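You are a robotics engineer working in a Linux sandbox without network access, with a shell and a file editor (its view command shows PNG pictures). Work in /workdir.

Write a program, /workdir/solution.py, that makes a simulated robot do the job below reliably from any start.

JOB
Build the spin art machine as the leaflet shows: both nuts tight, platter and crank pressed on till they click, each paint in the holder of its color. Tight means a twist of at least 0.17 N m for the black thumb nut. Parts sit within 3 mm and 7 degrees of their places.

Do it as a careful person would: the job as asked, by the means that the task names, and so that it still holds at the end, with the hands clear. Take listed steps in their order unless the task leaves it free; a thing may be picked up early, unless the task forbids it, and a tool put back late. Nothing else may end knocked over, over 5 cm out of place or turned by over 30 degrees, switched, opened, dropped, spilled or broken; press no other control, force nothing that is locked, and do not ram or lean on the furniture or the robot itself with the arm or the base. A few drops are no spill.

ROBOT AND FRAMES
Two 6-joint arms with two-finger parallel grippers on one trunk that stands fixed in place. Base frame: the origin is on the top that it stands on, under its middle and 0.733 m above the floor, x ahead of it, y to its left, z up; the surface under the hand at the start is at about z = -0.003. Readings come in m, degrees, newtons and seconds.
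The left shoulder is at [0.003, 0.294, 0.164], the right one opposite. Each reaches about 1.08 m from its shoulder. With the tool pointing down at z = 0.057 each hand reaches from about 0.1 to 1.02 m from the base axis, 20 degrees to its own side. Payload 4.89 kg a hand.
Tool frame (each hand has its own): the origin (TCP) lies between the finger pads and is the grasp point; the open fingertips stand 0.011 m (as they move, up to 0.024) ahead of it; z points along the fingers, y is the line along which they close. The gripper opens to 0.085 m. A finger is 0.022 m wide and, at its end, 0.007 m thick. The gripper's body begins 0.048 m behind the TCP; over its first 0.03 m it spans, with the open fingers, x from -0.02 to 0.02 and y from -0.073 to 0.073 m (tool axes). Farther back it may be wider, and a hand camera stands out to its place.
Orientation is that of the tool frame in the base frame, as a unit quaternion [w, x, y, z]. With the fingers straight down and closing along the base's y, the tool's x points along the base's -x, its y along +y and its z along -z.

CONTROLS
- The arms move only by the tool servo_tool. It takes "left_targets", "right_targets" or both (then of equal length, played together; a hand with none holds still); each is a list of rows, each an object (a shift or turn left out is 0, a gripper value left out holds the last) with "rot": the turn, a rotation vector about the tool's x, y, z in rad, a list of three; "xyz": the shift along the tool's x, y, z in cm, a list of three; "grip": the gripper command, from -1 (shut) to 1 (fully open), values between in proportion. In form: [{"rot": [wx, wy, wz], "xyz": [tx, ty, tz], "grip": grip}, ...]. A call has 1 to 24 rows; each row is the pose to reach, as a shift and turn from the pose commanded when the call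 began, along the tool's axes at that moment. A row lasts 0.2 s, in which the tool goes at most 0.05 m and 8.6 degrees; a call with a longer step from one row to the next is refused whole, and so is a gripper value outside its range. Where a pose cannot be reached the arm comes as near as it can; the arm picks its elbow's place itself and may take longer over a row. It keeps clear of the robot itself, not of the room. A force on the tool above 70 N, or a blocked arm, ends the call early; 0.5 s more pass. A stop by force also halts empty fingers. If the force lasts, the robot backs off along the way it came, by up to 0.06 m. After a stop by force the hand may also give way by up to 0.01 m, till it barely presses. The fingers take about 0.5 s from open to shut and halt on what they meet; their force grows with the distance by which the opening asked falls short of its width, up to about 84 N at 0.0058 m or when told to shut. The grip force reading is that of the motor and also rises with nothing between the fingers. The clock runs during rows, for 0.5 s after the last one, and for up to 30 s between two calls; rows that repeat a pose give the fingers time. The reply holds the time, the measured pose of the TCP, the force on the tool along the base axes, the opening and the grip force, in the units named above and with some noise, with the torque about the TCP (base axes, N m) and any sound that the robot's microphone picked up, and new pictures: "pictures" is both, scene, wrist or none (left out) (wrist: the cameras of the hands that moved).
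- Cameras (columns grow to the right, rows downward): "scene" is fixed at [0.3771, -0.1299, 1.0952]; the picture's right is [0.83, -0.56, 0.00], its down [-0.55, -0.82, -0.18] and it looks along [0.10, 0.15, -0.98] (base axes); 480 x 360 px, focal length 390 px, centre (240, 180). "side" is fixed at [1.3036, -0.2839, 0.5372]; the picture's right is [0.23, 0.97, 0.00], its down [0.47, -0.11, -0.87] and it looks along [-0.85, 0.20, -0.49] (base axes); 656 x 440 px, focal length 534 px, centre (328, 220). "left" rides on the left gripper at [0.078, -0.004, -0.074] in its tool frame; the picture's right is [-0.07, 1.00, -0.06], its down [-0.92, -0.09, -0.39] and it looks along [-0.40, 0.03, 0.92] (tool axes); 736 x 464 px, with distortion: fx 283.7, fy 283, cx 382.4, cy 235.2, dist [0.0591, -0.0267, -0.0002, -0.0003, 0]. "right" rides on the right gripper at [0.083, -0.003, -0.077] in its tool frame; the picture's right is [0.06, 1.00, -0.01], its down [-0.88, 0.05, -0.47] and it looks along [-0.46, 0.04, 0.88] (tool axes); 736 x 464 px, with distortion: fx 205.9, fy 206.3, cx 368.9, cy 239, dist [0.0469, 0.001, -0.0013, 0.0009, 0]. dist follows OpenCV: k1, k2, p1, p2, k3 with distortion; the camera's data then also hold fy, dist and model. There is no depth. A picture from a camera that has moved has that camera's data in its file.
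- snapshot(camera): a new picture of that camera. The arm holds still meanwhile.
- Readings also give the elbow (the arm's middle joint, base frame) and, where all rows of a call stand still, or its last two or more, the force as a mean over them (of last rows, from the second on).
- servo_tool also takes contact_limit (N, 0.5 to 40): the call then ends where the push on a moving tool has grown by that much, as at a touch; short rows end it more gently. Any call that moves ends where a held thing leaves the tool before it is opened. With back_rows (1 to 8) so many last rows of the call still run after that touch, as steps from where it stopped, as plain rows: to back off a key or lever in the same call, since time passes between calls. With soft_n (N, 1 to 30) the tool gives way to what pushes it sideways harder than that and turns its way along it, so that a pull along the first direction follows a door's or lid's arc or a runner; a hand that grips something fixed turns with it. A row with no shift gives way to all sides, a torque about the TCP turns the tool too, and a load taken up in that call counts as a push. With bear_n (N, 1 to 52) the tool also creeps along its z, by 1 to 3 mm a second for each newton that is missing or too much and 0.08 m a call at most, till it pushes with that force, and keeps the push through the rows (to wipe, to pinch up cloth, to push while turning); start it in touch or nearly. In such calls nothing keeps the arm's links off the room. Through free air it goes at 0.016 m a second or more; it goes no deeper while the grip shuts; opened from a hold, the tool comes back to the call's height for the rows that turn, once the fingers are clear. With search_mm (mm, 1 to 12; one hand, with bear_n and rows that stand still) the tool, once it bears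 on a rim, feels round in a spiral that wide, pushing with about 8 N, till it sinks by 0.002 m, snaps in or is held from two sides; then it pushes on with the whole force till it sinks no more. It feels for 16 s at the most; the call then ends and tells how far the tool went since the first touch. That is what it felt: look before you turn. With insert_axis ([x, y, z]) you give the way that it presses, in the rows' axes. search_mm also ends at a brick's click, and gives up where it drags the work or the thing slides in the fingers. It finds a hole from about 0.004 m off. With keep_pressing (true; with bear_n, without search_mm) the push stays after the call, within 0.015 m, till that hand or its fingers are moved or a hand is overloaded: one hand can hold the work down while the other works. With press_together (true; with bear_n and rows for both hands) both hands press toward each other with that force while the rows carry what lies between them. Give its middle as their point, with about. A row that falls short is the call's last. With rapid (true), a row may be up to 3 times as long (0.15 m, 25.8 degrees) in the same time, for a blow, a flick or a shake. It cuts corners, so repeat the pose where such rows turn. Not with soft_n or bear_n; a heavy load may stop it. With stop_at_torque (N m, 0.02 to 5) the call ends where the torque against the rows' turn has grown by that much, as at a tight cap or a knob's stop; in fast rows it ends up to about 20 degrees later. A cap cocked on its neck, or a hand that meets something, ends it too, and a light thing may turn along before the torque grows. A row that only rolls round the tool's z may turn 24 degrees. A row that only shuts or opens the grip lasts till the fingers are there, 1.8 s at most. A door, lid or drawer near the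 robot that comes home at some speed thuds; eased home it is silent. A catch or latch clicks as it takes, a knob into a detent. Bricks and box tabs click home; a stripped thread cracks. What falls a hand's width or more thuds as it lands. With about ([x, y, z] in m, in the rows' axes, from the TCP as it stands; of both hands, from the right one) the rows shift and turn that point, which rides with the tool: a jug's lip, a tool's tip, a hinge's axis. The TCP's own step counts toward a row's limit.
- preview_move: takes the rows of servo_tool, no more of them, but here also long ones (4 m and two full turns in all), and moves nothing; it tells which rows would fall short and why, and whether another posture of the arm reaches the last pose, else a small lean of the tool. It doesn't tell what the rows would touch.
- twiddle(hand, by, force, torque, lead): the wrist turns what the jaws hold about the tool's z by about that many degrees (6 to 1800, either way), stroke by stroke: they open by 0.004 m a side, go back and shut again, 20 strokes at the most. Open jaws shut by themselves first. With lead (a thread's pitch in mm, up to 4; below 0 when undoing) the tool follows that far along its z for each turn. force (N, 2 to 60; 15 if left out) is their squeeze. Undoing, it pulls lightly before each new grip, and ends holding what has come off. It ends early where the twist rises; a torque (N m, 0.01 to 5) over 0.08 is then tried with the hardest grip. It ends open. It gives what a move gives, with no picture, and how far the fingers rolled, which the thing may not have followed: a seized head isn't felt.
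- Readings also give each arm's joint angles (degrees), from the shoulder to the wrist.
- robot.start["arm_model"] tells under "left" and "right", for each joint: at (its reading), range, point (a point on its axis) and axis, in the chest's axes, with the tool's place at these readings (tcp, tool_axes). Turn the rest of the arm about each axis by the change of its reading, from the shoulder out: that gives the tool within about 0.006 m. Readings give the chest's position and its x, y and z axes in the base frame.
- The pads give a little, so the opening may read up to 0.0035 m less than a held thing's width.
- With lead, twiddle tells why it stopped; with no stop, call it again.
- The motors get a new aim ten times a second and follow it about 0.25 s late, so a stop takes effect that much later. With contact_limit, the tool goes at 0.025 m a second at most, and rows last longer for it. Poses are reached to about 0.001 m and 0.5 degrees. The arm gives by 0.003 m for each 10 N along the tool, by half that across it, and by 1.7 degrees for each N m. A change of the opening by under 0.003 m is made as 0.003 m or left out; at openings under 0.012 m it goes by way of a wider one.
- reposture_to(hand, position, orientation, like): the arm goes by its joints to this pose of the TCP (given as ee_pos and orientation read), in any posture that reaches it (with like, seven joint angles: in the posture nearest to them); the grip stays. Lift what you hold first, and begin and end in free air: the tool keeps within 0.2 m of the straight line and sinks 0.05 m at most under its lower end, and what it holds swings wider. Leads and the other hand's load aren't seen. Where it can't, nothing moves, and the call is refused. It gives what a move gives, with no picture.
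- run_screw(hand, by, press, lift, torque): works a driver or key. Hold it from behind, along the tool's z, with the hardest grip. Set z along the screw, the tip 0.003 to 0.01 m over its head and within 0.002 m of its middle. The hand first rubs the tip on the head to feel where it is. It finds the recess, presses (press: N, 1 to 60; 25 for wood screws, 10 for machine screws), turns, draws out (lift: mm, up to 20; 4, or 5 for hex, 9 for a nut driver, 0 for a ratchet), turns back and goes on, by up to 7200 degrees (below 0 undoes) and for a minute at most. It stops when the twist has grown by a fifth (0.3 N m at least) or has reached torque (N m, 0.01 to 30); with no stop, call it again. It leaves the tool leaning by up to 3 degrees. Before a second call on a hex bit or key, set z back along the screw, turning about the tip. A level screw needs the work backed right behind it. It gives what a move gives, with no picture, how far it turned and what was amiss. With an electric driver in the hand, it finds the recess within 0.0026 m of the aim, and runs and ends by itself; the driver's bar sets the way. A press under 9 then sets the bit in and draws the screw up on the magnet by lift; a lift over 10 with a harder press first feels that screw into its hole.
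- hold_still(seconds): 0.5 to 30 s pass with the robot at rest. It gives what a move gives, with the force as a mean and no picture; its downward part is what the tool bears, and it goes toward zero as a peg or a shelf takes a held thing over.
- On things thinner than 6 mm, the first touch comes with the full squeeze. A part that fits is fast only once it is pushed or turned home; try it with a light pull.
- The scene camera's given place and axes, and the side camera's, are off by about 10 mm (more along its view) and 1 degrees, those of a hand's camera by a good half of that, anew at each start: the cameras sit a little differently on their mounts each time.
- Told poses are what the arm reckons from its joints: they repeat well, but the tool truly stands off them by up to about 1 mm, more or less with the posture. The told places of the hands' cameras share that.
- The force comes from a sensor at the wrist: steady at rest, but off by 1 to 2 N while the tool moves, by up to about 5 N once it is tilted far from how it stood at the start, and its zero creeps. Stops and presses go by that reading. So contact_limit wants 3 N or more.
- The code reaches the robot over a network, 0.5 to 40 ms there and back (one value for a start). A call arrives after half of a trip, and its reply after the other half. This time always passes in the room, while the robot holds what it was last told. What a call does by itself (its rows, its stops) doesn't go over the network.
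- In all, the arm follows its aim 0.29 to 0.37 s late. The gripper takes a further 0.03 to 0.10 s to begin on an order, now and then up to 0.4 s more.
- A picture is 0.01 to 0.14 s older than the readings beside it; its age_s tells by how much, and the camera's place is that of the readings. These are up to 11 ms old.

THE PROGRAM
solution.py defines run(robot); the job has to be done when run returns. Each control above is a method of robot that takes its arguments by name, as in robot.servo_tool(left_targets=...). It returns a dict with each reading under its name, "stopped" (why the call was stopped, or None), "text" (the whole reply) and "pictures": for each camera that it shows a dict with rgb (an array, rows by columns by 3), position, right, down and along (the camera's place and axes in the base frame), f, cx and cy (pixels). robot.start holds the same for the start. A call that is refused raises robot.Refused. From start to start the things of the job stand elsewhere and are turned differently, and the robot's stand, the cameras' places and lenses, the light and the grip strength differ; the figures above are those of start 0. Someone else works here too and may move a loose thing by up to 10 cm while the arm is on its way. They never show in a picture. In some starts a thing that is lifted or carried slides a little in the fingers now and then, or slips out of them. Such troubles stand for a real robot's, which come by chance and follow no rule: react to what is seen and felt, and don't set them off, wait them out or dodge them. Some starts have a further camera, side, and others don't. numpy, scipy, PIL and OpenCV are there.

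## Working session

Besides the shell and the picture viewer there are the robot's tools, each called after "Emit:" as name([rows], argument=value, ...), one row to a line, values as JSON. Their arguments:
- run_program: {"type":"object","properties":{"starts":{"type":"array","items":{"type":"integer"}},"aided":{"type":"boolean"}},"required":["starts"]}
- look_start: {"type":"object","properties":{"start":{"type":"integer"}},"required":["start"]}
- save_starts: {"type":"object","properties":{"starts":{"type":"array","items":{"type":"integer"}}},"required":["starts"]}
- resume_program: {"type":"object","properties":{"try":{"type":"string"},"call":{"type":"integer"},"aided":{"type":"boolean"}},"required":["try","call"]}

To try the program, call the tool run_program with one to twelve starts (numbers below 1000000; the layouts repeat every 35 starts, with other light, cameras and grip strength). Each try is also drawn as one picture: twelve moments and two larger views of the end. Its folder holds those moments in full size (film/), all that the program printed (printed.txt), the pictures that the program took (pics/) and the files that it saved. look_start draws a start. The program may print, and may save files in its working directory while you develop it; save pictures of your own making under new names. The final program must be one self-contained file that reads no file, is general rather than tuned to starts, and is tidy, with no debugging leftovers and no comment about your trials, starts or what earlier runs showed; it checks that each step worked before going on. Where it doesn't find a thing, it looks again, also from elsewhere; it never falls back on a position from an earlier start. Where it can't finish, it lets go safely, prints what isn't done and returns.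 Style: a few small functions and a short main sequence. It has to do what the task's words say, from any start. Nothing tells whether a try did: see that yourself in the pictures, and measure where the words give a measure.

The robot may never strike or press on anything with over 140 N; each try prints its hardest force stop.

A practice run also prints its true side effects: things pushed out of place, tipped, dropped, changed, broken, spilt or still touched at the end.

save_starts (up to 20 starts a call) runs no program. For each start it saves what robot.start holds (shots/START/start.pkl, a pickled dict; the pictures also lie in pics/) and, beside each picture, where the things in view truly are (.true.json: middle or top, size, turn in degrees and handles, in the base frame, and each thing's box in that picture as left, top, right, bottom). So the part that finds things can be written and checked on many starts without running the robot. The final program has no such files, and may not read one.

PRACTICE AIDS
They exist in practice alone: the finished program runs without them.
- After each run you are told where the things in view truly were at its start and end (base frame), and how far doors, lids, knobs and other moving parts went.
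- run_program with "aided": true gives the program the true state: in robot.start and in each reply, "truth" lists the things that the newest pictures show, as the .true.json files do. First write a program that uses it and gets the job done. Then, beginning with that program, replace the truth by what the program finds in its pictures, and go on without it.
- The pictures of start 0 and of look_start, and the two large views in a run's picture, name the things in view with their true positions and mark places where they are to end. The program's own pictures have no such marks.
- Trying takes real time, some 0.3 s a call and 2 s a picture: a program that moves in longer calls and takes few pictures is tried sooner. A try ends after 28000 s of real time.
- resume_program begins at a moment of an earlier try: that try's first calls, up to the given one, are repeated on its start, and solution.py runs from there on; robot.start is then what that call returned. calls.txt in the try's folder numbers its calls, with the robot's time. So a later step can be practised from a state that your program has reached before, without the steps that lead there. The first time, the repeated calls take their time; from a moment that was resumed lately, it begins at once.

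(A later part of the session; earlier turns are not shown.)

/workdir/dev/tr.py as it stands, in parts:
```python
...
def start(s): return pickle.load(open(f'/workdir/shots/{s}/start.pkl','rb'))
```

View /workdir/dev/v.png

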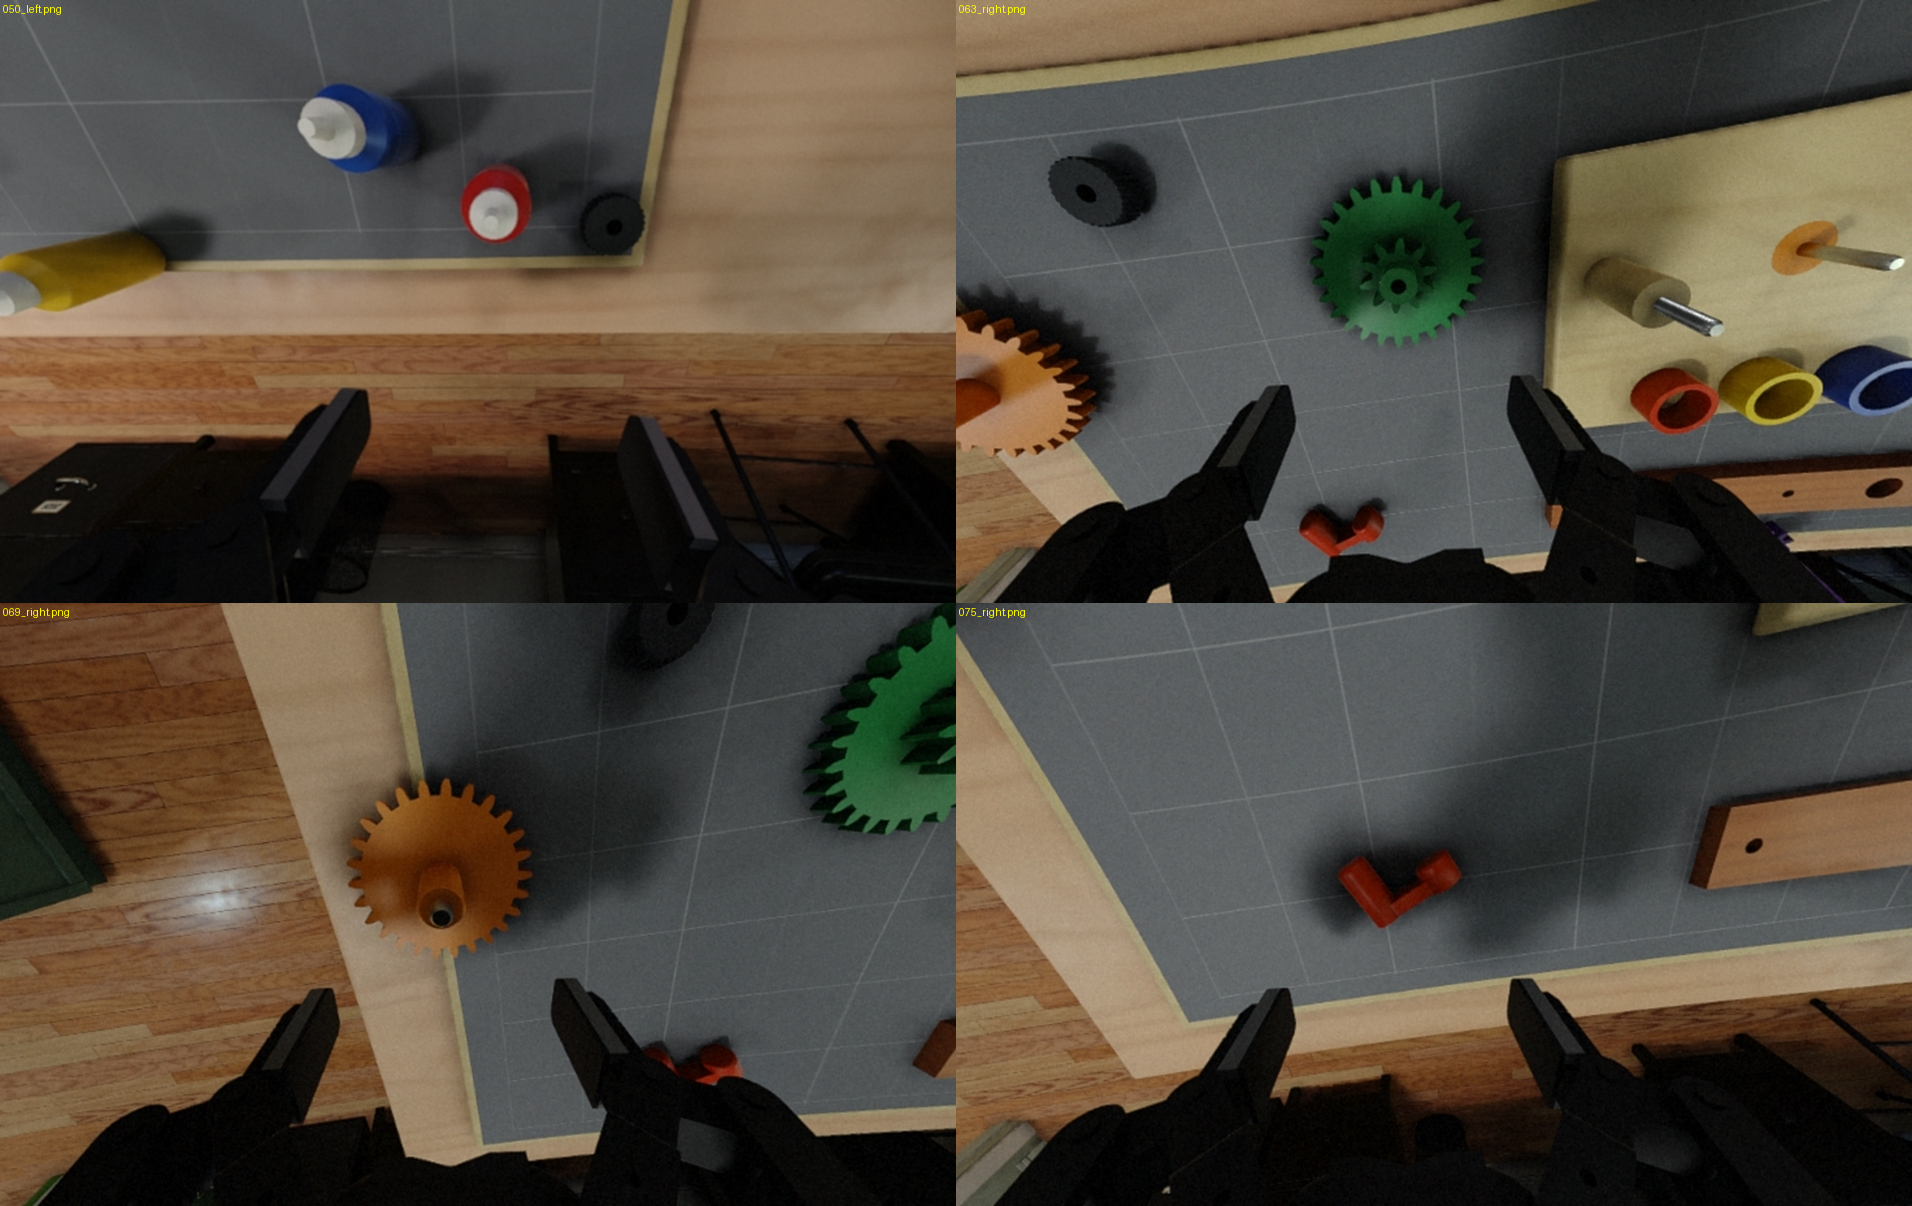

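```bash
cd /workdir && cat > dev/lib0.py <<'EOF'
import numpy as np, cv2, pickle, time
from scipy.spatial.transform import Rotation as Rot
def rv(v): return Rot.from_rotvec(v).as_matrix()
def Rz(d): return rv([0,0,np.radians(d)])
def Ry(d): return rv([0,np.radians(d),0])
def Rx(d): return rv([np.radians(d),0,0])
DOWN=np.diag([-1.,1,-1])
def q2R(q): return Rot.from_quat([q[1],q[2],q[3],q[0]]).as_matrix()
VIEWS=[]
def dump(): pickle.dump(VIEWS,open('views.pkl','wb'))
class Arm:
    def __init__(s,robot,side):
        s.r=robot;s.side=side;s.last=robot.start
    @property
    def p(s): return np.array(s.last[s.side+'_ee_pos'])
    @property
    def R(s): return q2R(s.last[s.side+'_orientation'])
    @property
    def gap(s): return s.last[s.side+'_finger_gap']
    def rows(s,poses,grip=None):
        o=[]
        for p,R in poses:
            row={'xyz':(s.R.T@(p-s.p)*100).tolist(),'rot':Rot.from_matrix(s.R.T@R).as_rotvec().tolist()}
            if grip is not None: row['grip']=float(np.clip(grip/0.0425-1,-1,1))
            o.append(row)
        return o
    def raw(s,rows,**kw):
        s.last=s.r.servo_tool(**{s.side+'_targets':rows},**kw)
        s.note();return s.last
    def note(s):
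        t=[l for l in s.last['text'].split('\n') if not l.startswith(('left_','right_','chest','time_s','truth'))]
        if t and t!=['done']: print('   TEXT',t)
    def go(s,p=None,R=None,grip=None,step=0.04,hold=0,turn=8,**kw):
        p=s.p if p is None else np.array(p,float);R=s.R if R is None else R
        w=Rot.from_matrix(R@s.R.T).as_rotvec()
        n=int(max(1,np.ceil(np.linalg.norm(p-s.p)/step),np.ceil(np.degrees(np.linalg.norm(w))/turn)))
        P=[(s.p+(p-s.p)*(i+1)/n,rv(w*(i+1)/n)@s.R) for i in range(n)]+[(p,R)]*hold
        while P:
            c,P=P[:24],P[24:]
            s.raw(s.rows(c,grip),**kw)
            if s.last['stopped']: break
        return s.last
    def snap(s,tag=''):
        s.last=s.r.snapshot(camera=s.side);v=dict(s.last['pictures'][s.side])
        v.update(side=s.side,p=s.p,R=s.R,gap=s.gap,tag=tag,truth=s.last.get('truth'))
        VIEWS.append(v);return v
    def show(s,tag=''):
        l=s.last;k=s.side
        print(tag,'t',l['time_s'],'pos',l[k+'_ee_pos'],'F',l[k+'_wrist_force'],'M',l[k+'_moment'],'gap',l[k+'_finger_gap'],'gf',l[k+'_gripper_force'],l['stopped'],{a:b for a,b in l.items() if not a.startswith(('left','right','chest')) and a not in('text','pictures','stopped','time_s','truth','arm_model')})
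    def look(s,c,yaw,tilt,d,tag='',roll=0,ang=12):
        R=Rz(yaw)@DOWN@Ry(tilt)@Rx(roll)
        a=np.radians(ang)
        s.go(np.array(c)-R@(np.array([0.08,0,-0.075])+d*np.array([-np.sin(a),0,np.cos(a)])),R,hold=2)
        return s.snap(tag)
EOF
cat dev/lib0.py > solution.py && cat >> solution.py <<'EOF'
def run(robot):
    L=Arm(robot,'left');R=Arm(robot,'right')
    tr={t['name']:t for t in robot.start['truth'][::-1]}
    R.go([0.45,-0.5,0.35])
    c=np.array(tr['spin art base']['centre']);c[2]=0.022
    for A,park in((L,[0.45,0.5,0.35]),(R,[0.45,-0.5,0.35])):
        for yaw,tilt,d,roll in((0,0,0.3,0),(0,0,0.2,0),(80,0,0.22,0),(80,-25,0.22,0),(0,0,0.22,25),(0,0,0.22,-25),(-80,0,0.22,0),(-80,-25,0.22,0),(0,20,0.24,0)):
            A.look(c,yaw,tilt,d,'base',roll)
        A.show()
        A.raw([{}]*3);A.show()
        A.go([0.55,0,0.25],DOWN)
        names=['gear bridge','purple gear','splash guard','white platter','yellow paint dropper'] if A is L else ['green gear','orange gear','red crank','black thumb nut']
        for n in names:
            q=np.array(tr[n]['centre'])
            for yaw,tilt in((0,0),(75,-30),(-75,-30)):
                A.go([A.p[0],A.p[1],0.16])
                A.look(q,yaw,tilt,0.2,n)
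        if A is R:
            A.go([A.p[0],A.p[1],0.2])
            A.go([0.47,0.0,0.11],Ry(0)@DOWN)
            for g in(0.085,0.06,0.036,0.024,0.014,0.0):
                A.go(grip=g,hold=3);A.show();A.snap('fingers')
            A.go(grip=0.085)
        A.go([A.p[0],A.p[1],0.25]);A.go(park,DOWN)
    R.go([0.56,-0.12,0.15],DOWN)
    L.go([0.56,0.3,0.25],Rz(-90)@DOWN)
    L.look([0.56,-0.12,0.22],-90,-60,0.3,'hand')
    R.go(grip=0.014,hold=3);L.snap('hand')
    R.go(None,Rz(90)@DOWN,hold=3);L.snap('hand');R.snap('self')
    R.go(grip=0.085,hold=3);L.snap('hand')
    print(robot.preview_move(left_targets=[{'xyz':[0,0,25]}]))
    print(robot.preview_move(left_targets=[{'xyz':[0,0,-5]}]))
    L.go(L.p+[0,-0.16,0]);L.show()
    dump()
EOF
```

```text
(no output)
```

Emit:
run_program(starts=[4], aided=true)

```text
start 4: the program crashed; ended at 4 s after 3 calls; force stops 0; side effects: none; picture: runs/005_start4/film.png
truly, at the start (base frame, m): spin art base middle [0.509, 0.003, 0.043], turned 97.0 degrees; purple gear middle [0.715, 0.031, 0.039], turned -45.0 degrees; green gear middle [0.501, -0.224, 0.025], turned 13.0 degrees; orange gear middle [0.551, -0.418, 0.039], turned 78.0 degrees; gear bridge middle [0.658, 0.021, 0.015], turned 96.0 degrees; splash guard middle [0.443, 0.237, 0.025], turned 161.0 degrees; red paint dropper middle [0.645, 0.387, 0.039], turned -49.0 degrees; yellow paint dropper middle [0.69, 0.22, 0.039], turned 51.0 degrees; blue paint dropper middle [0.627, 0.342, 0.039], turned -38.0 degrees; black thumb nut middle [0.466, -0.339, 0.018], turned -168.0 degrees; black thumb nut middle [0.652, 0.433, 0.018], turned -71.0 degrees; white platter middle [0.468, 0.406, 0.023], turned 120.0 degrees; red crank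 middle [0.678, -0.269, 0.018], turned -57.0 degrees; grey work board middle [0.554, 0.008, 0.004], turned 97.0 degrees; spin art leaflet middle [0.234, -0.107, 0.131], turned 92.0 degrees
truly, at the end (base frame, m): spin art base middle [0.509, 0.003, 0.043], turned 97.0 degrees; purple gear middle [0.715, 0.031, 0.039], turned -45.0 degrees; green gear middle [0.501, -0.224, 0.025], turned 13.0 degrees; orange gear middle [0.551, -0.418, 0.039], turned 78.0 degrees; gear bridge middle [0.658, 0.021, 0.015], turned 96.0 degrees; splash guard middle [0.443, 0.237, 0.025], turned 161.0 degrees; red paint dropper middle [0.645, 0.387, 0.039], turned -49.0 degrees; yellow paint dropper middle [0.69, 0.22, 0.039], turned 51.0 degrees; blue paint dropper middle [0.627, 0.342, 0.039], turned -38.0 degrees; black thumb nut middle [0.466, -0.339, 0.018], turned -168.0 degrees; black thumb nut middle [0.652, 0.433, 0.018], turned -71.0 degrees; white platter middle [0.468, 0.406, 0.023], turned 120.0 degrees; red crank middle [0.678, -0.269, 0.018], turned -57.0 degrees; grey work board middle [0.554, 0.008, 0.004], turned 97.0 degrees; spin art leaflet middle [0.234, -0.107, 0.131], turned 92.0 degrees
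   TEXT ["right joints allow a turn about the tool's z of: [200.0, -140.0]"]
   TEXT ["left joints allow a turn about the tool's z of: [200.0, -140.0]"]
Traceback (most recent call last):
  File "solution.py", line 62, in run
    A.look(c,yaw,tilt,d,'base',roll)
    ~~~~~~^^^^^^^^^^^^^^^^^^^^^^^^^^
  File "solution.py", line 54, in look
    return s.snap(tag)
           ~~~~~~^^^^^
  File "solution.py", line 45, in snap
    v.update(side=s.side,p=s.p,R=s.R,gap=s.gap,tag=tag,truth=s.last.get('truth'))
                           ^^^
  File "solution.py", line 15, in p
    def p(s): return np.array(s.last[s.side+'_ee_pos'])
                              ~~~~~~^^^^^^^^^^^^^^^^^^
KeyError: 'left_ee_pos'
```

```bash
cd /workdir && sed -i "s/s.last=s.r.snapshot(camera=s.side);v=dict(s.last\['pictures'\]\[s.side\])/q=s.r.snapshot(camera=s.side);v=dict(q['pictures'][s.side])/; s/truth=s.last.get('truth'))/truth=q.get('truth'))/; s/('left_','right_','chest','time_s','truth')/('left_','right_','chest','time_s','truth','left joints allow','right joints allow')/" dev/lib0.py solution.py
```

```text
(no output)
```

Emit:
run_program(starts=[4], aided=true)

```text
start 4: the program ran to its end; ended at 219 s after 155 calls; force stops 0; side effects: none; picture: runs/006_start4/film.png
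truly, at the start (base frame, m): spin art base middle [0.509, 0.003, 0.043], turned 97.0 degrees; purple gear middle [0.715, 0.031, 0.039], turned -45.0 degrees; green gear middle [0.501, -0.224, 0.025], turned 13.0 degrees; orange gear middle [0.551, -0.418, 0.039], turned 78.0 degrees; gear bridge middle [0.658, 0.021, 0.015], turned 96.0 degrees; splash guard middle [0.443, 0.237, 0.025], turned 161.0 degrees; red paint dropper middle [0.645, 0.387, 0.039], turned -49.0 degrees; yellow paint dropper middle [0.69, 0.22, 0.039], turned 51.0 degrees; blue paint dropper middle [0.627, 0.342, 0.039], turned -38.0 degrees; black thumb nut middle [0.466, -0.339, 0.018], turned -168.0 degrees; black thumb nut middle [0.652, 0.433, 0.018], turned -71.0 degrees; white platter middle [0.468, 0.406, 0.023], turned 120.0 degrees; red crank middle [0.678, -0.269, 0.018], turned -57.0 degrees; grey work board middle [0.554, 0.008, 0.004], turned 97.0 degrees; spin art leaflet middle [0.234, -0.107, 0.131], turned 92.0 degrees
truly, at the end (base frame, m): spin art base middle [0.509, 0.003, 0.043], turned 97.0 degrees; purple gear middle [0.715, 0.031, 0.039], turned -45.0 degrees; green gear middle [0.501, -0.224, 0.025], turned 13.0 degrees; orange gear middle [0.551, -0.418, 0.039], turned 78.0 degrees; gear bridge middle [0.658, 0.021, 0.015], turned 96.0 degrees; splash guard middle [0.443, 0.237, 0.025], turned 161.0 degrees; red paint dropper middle [0.645, 0.387, 0.039], turned -49.0 degrees; yellow paint dropper middle [0.69, 0.22, 0.039], turned 51.0 degrees; blue paint dropper middle [0.627, 0.342, 0.039], turned -38.0 degrees; black thumb nut middle [0.466, -0.339, 0.018], turned -168.0 degrees; black thumb nut middle [0.652, 0.433, 0.018], turned -71.0 degrees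; white platter middle [0.468, 0.406, 0.023], turned 120.0 degrees; red crank middle [0.678, -0.269, 0.018], turned -57.0 degrees; grey work board middle [0.554, 0.008, 0.004], turned 97.0 degrees; spin art leaflet middle [0.243, -0.112, 0.131], turned 95.0 degrees
s in reach', 'every row is in reach': '', 'truth': [{'name': 'spin art base', 'centre': [0.509, 0.003, 0.043], 'size': [0.305, 0.143, 0.067], 'yaw': 97.0, 'tilt': 0, 'foot_top_z': [0.01, 0.077]}, {'name': 'purple gear', 'centre': [0.715, 0.031, 0.039], 'size': [0.033, 0.034, 0.058], 'yaw': -45.0, 'tilt': 0, 'foot_top_z': [0.01, 0.068]}, {'name': 'green gear', 'centre': [0.501, -0.224, 0.025], 'size': [0.081, 0.08, 0.03], 'yaw': 13.0, 'tilt': 0, 'foot_top_z': [0.01, 0.04]}, {'name': 'orange gear', 'centre': [0.551, -0.418, 0.039], 'size': [0.081, 0.08, 0.058], 'yaw': 78.0, 'tilt': 0, 'foot_top_z': [0.01, 0.068]}, {'name': 'gear bridge', 'centre': [0.658, 0.021, 0.015], 'size': [0.294, 0.037, 0.01], 'yaw': 96.0, 'tilt': 0, 'foot_top_z': [0.01, 0.02]}, {'name': 'splash guard', 'centre': [0.443, 0.237, 0.025], 'size': [0.101, 0.101, 0.029], 'yaw': 161.0, 'tilt': 0, 'foot_top_z': [0.01, 0.039]}, {'name': 'red paint dropper', 'centre': [0.645, 0.387, 0.039], 'size': [0.023, 0.023, 0.058], 'yaw': -49.0, 'tilt': 0, 'foot_top_z': [0.01, 0.068]}, {'name': 'yellow paint dropper', 'centre': [0.69, 0.22, 0.039], 'size': [0.023, 0.023, 0.058], 'yaw': 51.0, 'tilt': 0, 'foot_top_z': [0.01, 0.068]}, {'name': 'blue paint dropper', 'centre': [0.627, 0.342, 0.039], 'size': [0.023, 0.023, 0.058], 'yaw': -38.0, 'tilt': 0, 'foot_top_z': [0.01, 0.068]}, {'name': 'black thumb nut', 'centre': [0.466, -0.339, 0.018], 'size': [0.025, 0.024, 0.015], 'yaw': -168.0, 'tilt': 0, 'foot_top_z': [0.01, 0.025]}, {'name': 'black thumb nut', 'centre':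 [0.652, 0.433, 0.018], 'size': [0.025, 0.024, 0.015], 'yaw': -71.0, 'tilt': 0, 'foot_top_z': [0.01, 0.025]}, {'name': 'white platter', 'centre': [0.468, 0.406, 0.023], 'size': [0.075, 0.075, 0.025], 'yaw': 120.0, 'tilt': 0, 'foot_top_z': [0.01, 0.035]}, {'name': 'red crank', 'centre': [0.678, -0.269, 0.018], 'size': [0.048, 0.017, 0.033], 'yaw': -57.0, 'tilt': 90, 'foot_top_z': [0.009, 0.028]}, {'name': 'grey work board', 'centre': [0.554, 0.008, 0.004], 'size': [0.86, 0.34, 0.012], 'yaw': 97.0, 'tilt': 0, 'foot_top_z': [-0.002, 0.01]}, {'name': 'spin art leaflet', 'centre': [0.243, -0.112, 0.131], 'size': [0.42, 0.193, 0.265], 'yaw': 95.0, 'tilt': 0, 'foot_top_z': [-0.002, 0.263]}], 'pictures': {}}
   TEXT ['left hand out of reach, approached as far as the arm can: row 4 (row 4: the arm would meet the other arm; short by 0.005 m and 0.0 degrees)']
 t 218.8 pos [0.56, -0.0931, 0.347] F [0.1, -0.1, 0.7] M [0.15, 0.1, 0.0] gap 0.0853 gf 0.0 None {}
```

```bash
cd /workdir; cut -c1-220 runs/006_start4/printed.txt; cat > dev/vw.py <<'EOF'
import pickle,numpy as np,cv2
def load(run): return pickle.load(open(f'/workdir/runs/{run}/views.pkl','rb'))
def grid(ims,out='/workdir/dev/v.png',cols=3,gain=1.0):
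    h=max(i.shape[0] for i in ims);w=max(i.shape[1] for i in ims)
    M=np.zeros((h*((len(ims)+cols-1)//cols),w*min(cols,len(ims)),3),np.uint8)
    for k,i in enumerate(ims): M[h*(k//cols):h*(k//cols)+i.shape[0],w*(k%cols):w*(k%cols)+i.shape[1]]=i
    cv2.imwrite(out,np.clip(M[...,::-1]*gain,0,255).astype(np.uint8))
def proj(v,X):
    R=np.array([v['right'],v['down'],v['along']]);K=np.array([[v['f'],0,v['cx']],[0,v.get('fy',v['f']),v['cy']],[0,0,1]])
    return cv2.projectPoints((np.atleast_2d(X)-v['position'])@R.T,np.zeros(3),np.zeros(3),K,np.array(v.get('dist',np.zeros(5)),float))[0][:,0]
def crop(v,X,r,size=400):
    u=proj(v,X)[0];k=size/(2*r)
    return cv2.warpAffine(v['rgb'],np.array([[k,0,size/2-k*u[0]],[0,k,size/2-k*u[1]]]),(size,size),flags=cv2.INTER_CUBIC)
EOF
cd dev && python3 -c "
from vw import *
V=load('006_start4')
print([(i,v['tag']) for i,v in enumerate(V)])
ims=[]
for v in V:
    t=[t for t in v['truth'] if t['name']==v['tag']]
    if t and 'bridge' not in v['tag']: ims.append(crop(v,t[0]['centre'],max(t[0]['size'])*0.7*1250,310)[::-1,::-1])
grid(ims,cols=6,gain=1.5)
grid([v['rgb'][::-1,::-1] for v in V if v['tag']=='hand'],'v2.png',cols=2,gain=1.8)
"
```

```text
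 t 25.3 pos [0.5921, 0.0032, 0.1611] F [0.1, -0.7, -0.8] M [0.11, 0.03, -0.04] gap 0.0853 gf 0.0 None {}
 t 26.6 pos [0.5921, 0.0032, 0.1612] F [0.1, -0.2, -0.8] M [0.05, 0.04, -0.02] gap 0.0853 gf 0.0 None {}
 t 124.3 pos [0.5923, 0.0024, 0.1619] F [-0.2, -0.2, -0.4] M [0.04, -0.02, 0.0] gap 0.0853 gf 0.0 None {}
 t 125.6 pos [0.5922, 0.0024, 0.1619] F [-0.8, -0.4, -0.5] M [0.07, -0.09, 0.0] gap 0.0853 gf 0.1 None {}
 t 186.4 pos [0.4706, 0.0005, 0.1108] F [0.6, -0.6, 0.3] M [0.08, 0.06, 0.0] gap 0.0853 gf 0.1 None {}
 t 188.3 pos [0.4706, 0.0005, 0.1108] F [0.2, -0.2, 0.7] M [0.03, 0.02, 0.0] gap 0.0601 gf 0.1 None {}
 t 189.9 pos [0.4706, 0.0005, 0.1107] F [0.2, 0.0, 0.6] M [0.0, 0.01, 0.0] gap 0.036 gf 0.1 None {}
 t 191.6 pos [0.4706, 0.0005, 0.1107] F [0.5, 0.0, 0.4] M [0.0, 0.06, 0.0] gap 0.0239 gf 0.1 None {}
 t 193.3 pos [0.4706, 0.0005, 0.1107] F [0.4, -0.3, 0.1] M [0.03, 0.04, 0.0] gap 0.0139 gf 0.0 None {}
 t 194.9 pos [0.4706, 0.0005, 0.1107] F [0.4, 0.2, -0.1] M [-0.02, 0.03, 0.0] gap 0.0 gf 26.3 None {}
{'stopped': None, 'text': 'every row is in reach', 'every row is in reach': '', 'truth': [{'name': 'spin art base', 'centre': [0.509, 0.003, 0.043], 'size': [0.305, 0.143, 0.067], 'yaw': 97.0, 'tilt': 0, 'foot_top_z': [0
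{'stopped': None, 'text': 'every row is in reach', 'every row is in reach': '', 'truth': [{'name': 'spin art base', 'centre': [0.509, 0.003, 0.043], 'size': [0.305, 0.143, 0.067], 'yaw': 97.0, 'tilt': 0, 'foot_top_z': [0
   TEXT ['left hand out of reach, approached as far as the arm can: row 4 (row 4: the arm would meet the other arm; short by 0.005 m and 0.0 degrees)']
 t 218.8 pos [0.56, -0.0931, 0.347] F [0.1, -0.1, 0.7] M [0.15, 0.1, 0.0] gap 0.0853 gf 0.0 None {}
[(0, 'base'), (1, 'base'), (2, 'base'), (3, 'base'), (4, 'base'), (5, 'base'), (6, 'base'), (7, 'base'), (8, 'base'), (9, 'gear bridge'), (10, 'gear bridge'), (11, 'gear bridge'), (12, 'purple gear'), (13, 'purple gear'), (14, 'purple gear'), (15, 'splash guard'), (16, 'splash guard'), (17, 'splash guard'), (18, 'white platter'), (19, 'white platter'), (20, 'white platter'), (21, 'yellow paint dropper'), (22, 'yellow paint dropper'), (23, 'yellow paint dropper'), (24, 'base'), (25, 'base'), (26, 'base'), (27, 'base'), (28, 'base'), (29, 'base'), (30, 'base'), (31, 'base'), (32, 'base'), (33, 'green gear'), (34, 'green gear'), (35, 'green gear'), (36, 'orange gear'), (37, 'orange gear'), (38, 'orange gear'), (39, 'red crank'), (40, 'red crank'), (41, 'red crank'), (42, 'black thumb nut'), (43, 'black thumb nut'), (44, 'black thumb nut'), (45, 'fingers'), (46, 'fingers'), (47, 'fingers'), (48, 'fingers'), (49, 'fingers'), (50, 'fingers'), (51, 'hand'), (52, 'hand'), (53, 'hand'), (54, 'self'), (55, 'hand')]
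```

View /workdir/dev/v.png

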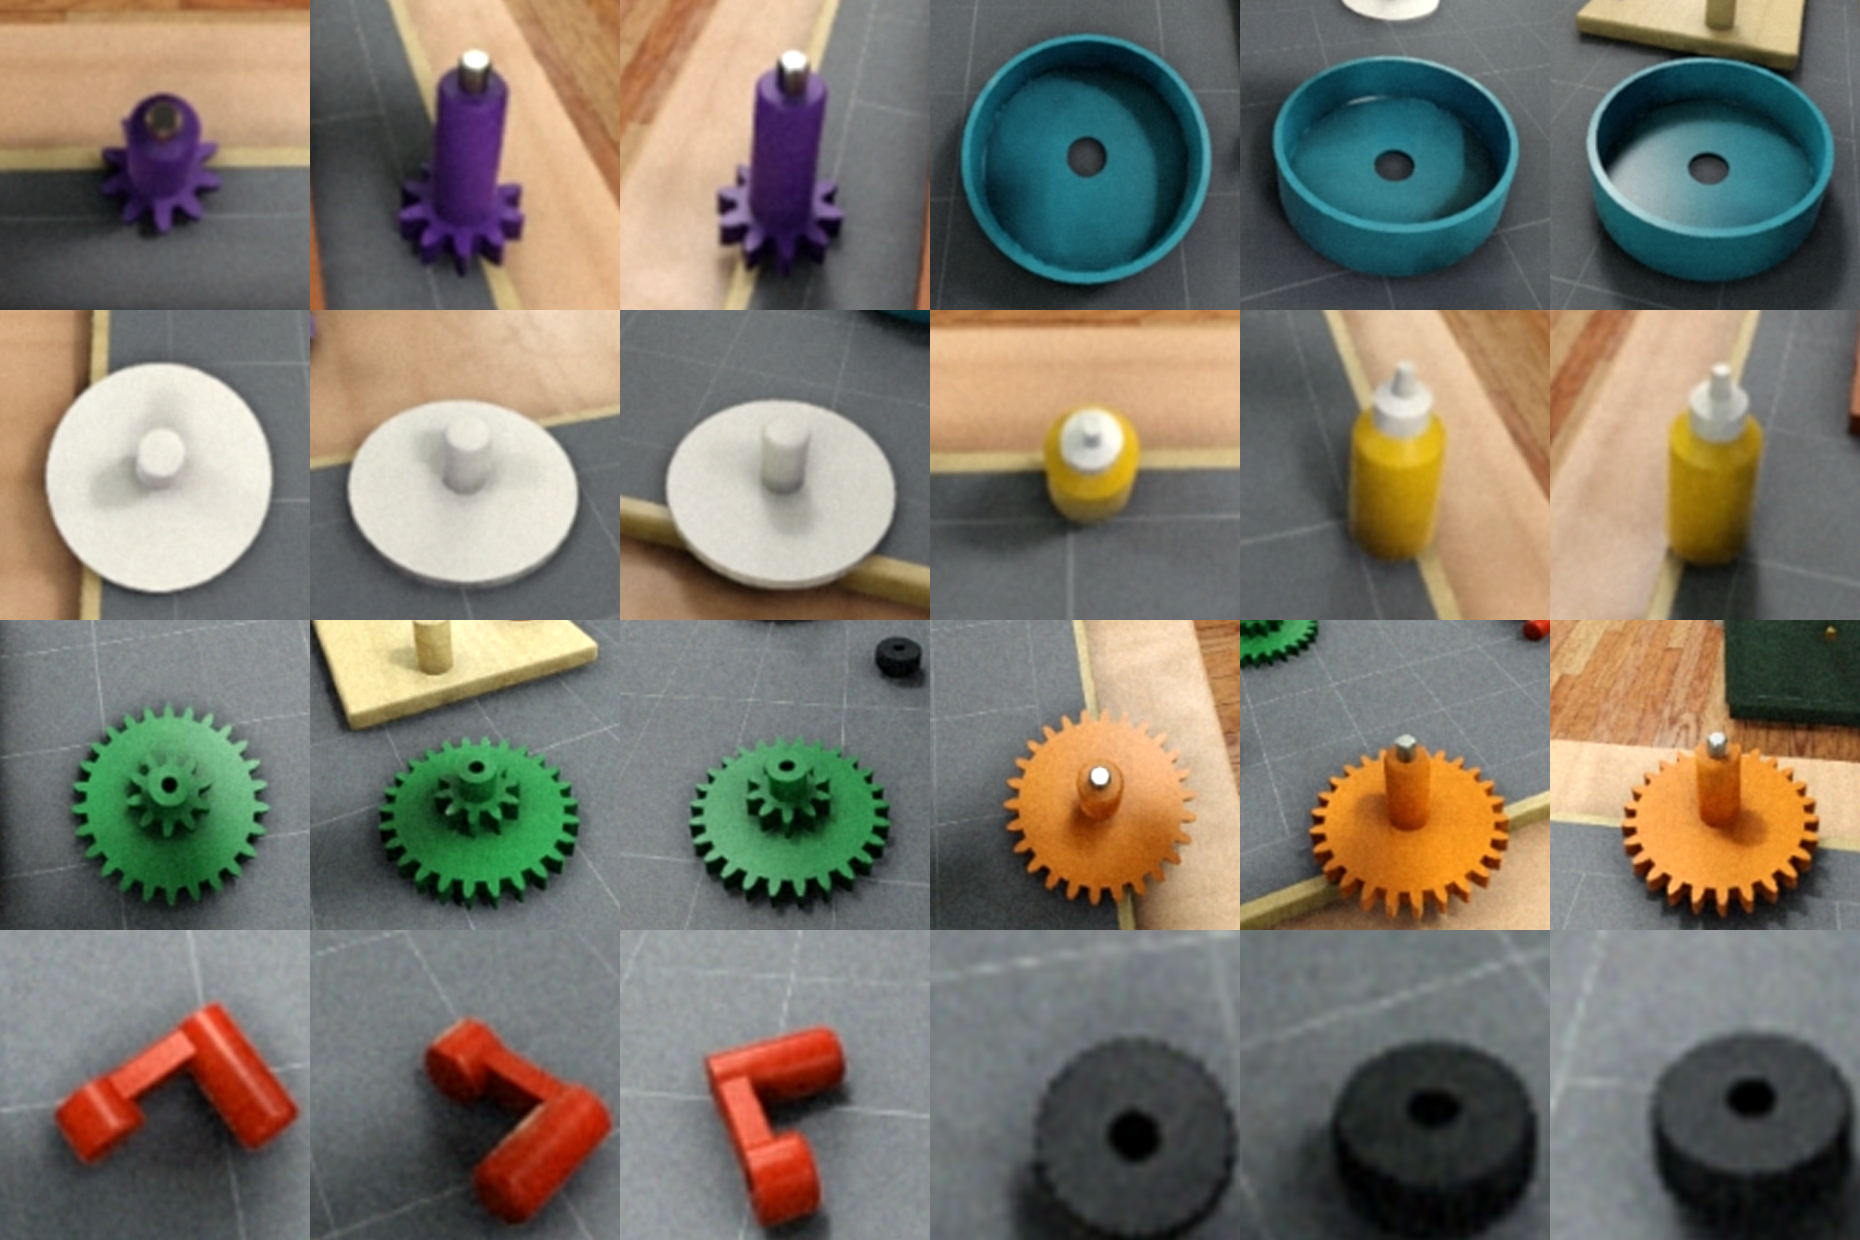

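View /workdir/dev/v2.png

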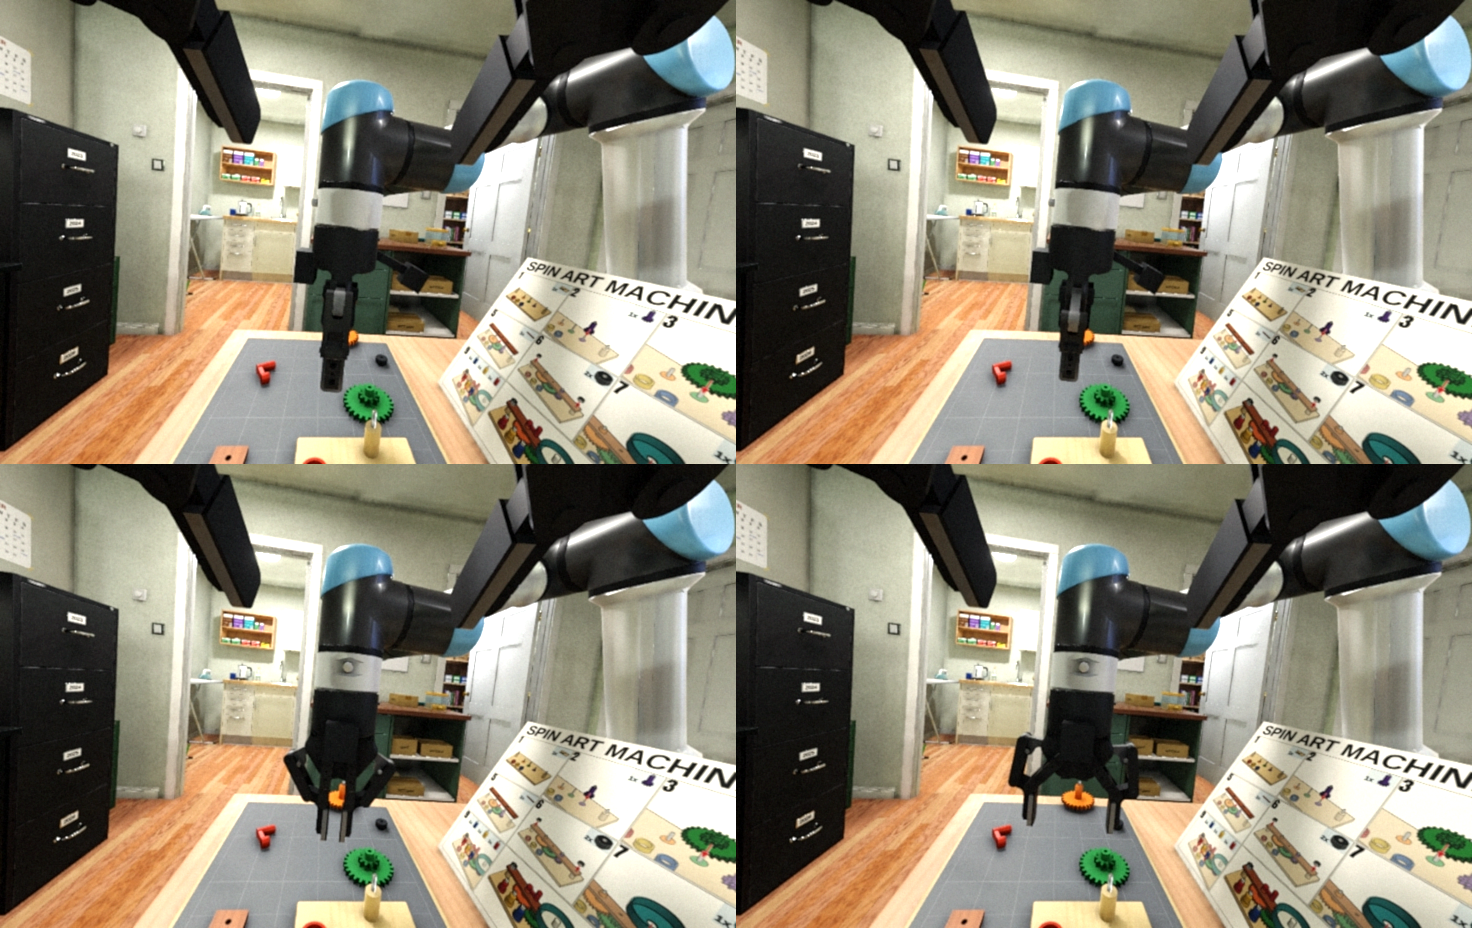

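```bash
cd /workdir/dev && python3 -c "
from vw import *
V=load('006_start4')
def rect(v,c,yaw,z,w=340,h=180,k=4):
    x,y=np.meshgrid((np.arange(w*k)/k-w/2)/1000,-(np.arange(h*k)/k-h/2)/1000)
    a=np.radians(yaw);X=np.stack([c[0]+x*np.cos(a)-y*np.sin(a),c[1]+x*np.sin(a)+y*np.cos(a),x*0+z],-1)
    u=proj(v,X.reshape(-1,3)).reshape(h*k,w*k,2).astype('f4')
    im=cv2.remap(v['rgb'],u,None,cv2.INTER_CUBIC)
    for i in range(-160,161,20): cv2.putText(im,str(i),(int((i+w/2)*k),15),0,0.4,(255,255,0));cv2.line(im,(int((i+w/2)*k),0),(int((i+w/2)*k),h*k),(90,90,255),1)
    for i in range(-80,81,20): cv2.putText(im,str(i),(0,int((h/2-i)*k)),0,0.4,(255,255,0));cv2.line(im,(0,int((h/2-i)*k)),(w*k,int((h/2-i)*k)),(90,90,255),1)
    return im
grid([rect(V[0],[0.509,0.003],97,0.022),cv2.resize(V[27]['rgb'][:300,100:640],None,fx=2.4,fy=2.4,interpolation=cv2.INTER_CUBIC)],cols=1,gain=1.3)
"
```

```text
(no output)
```

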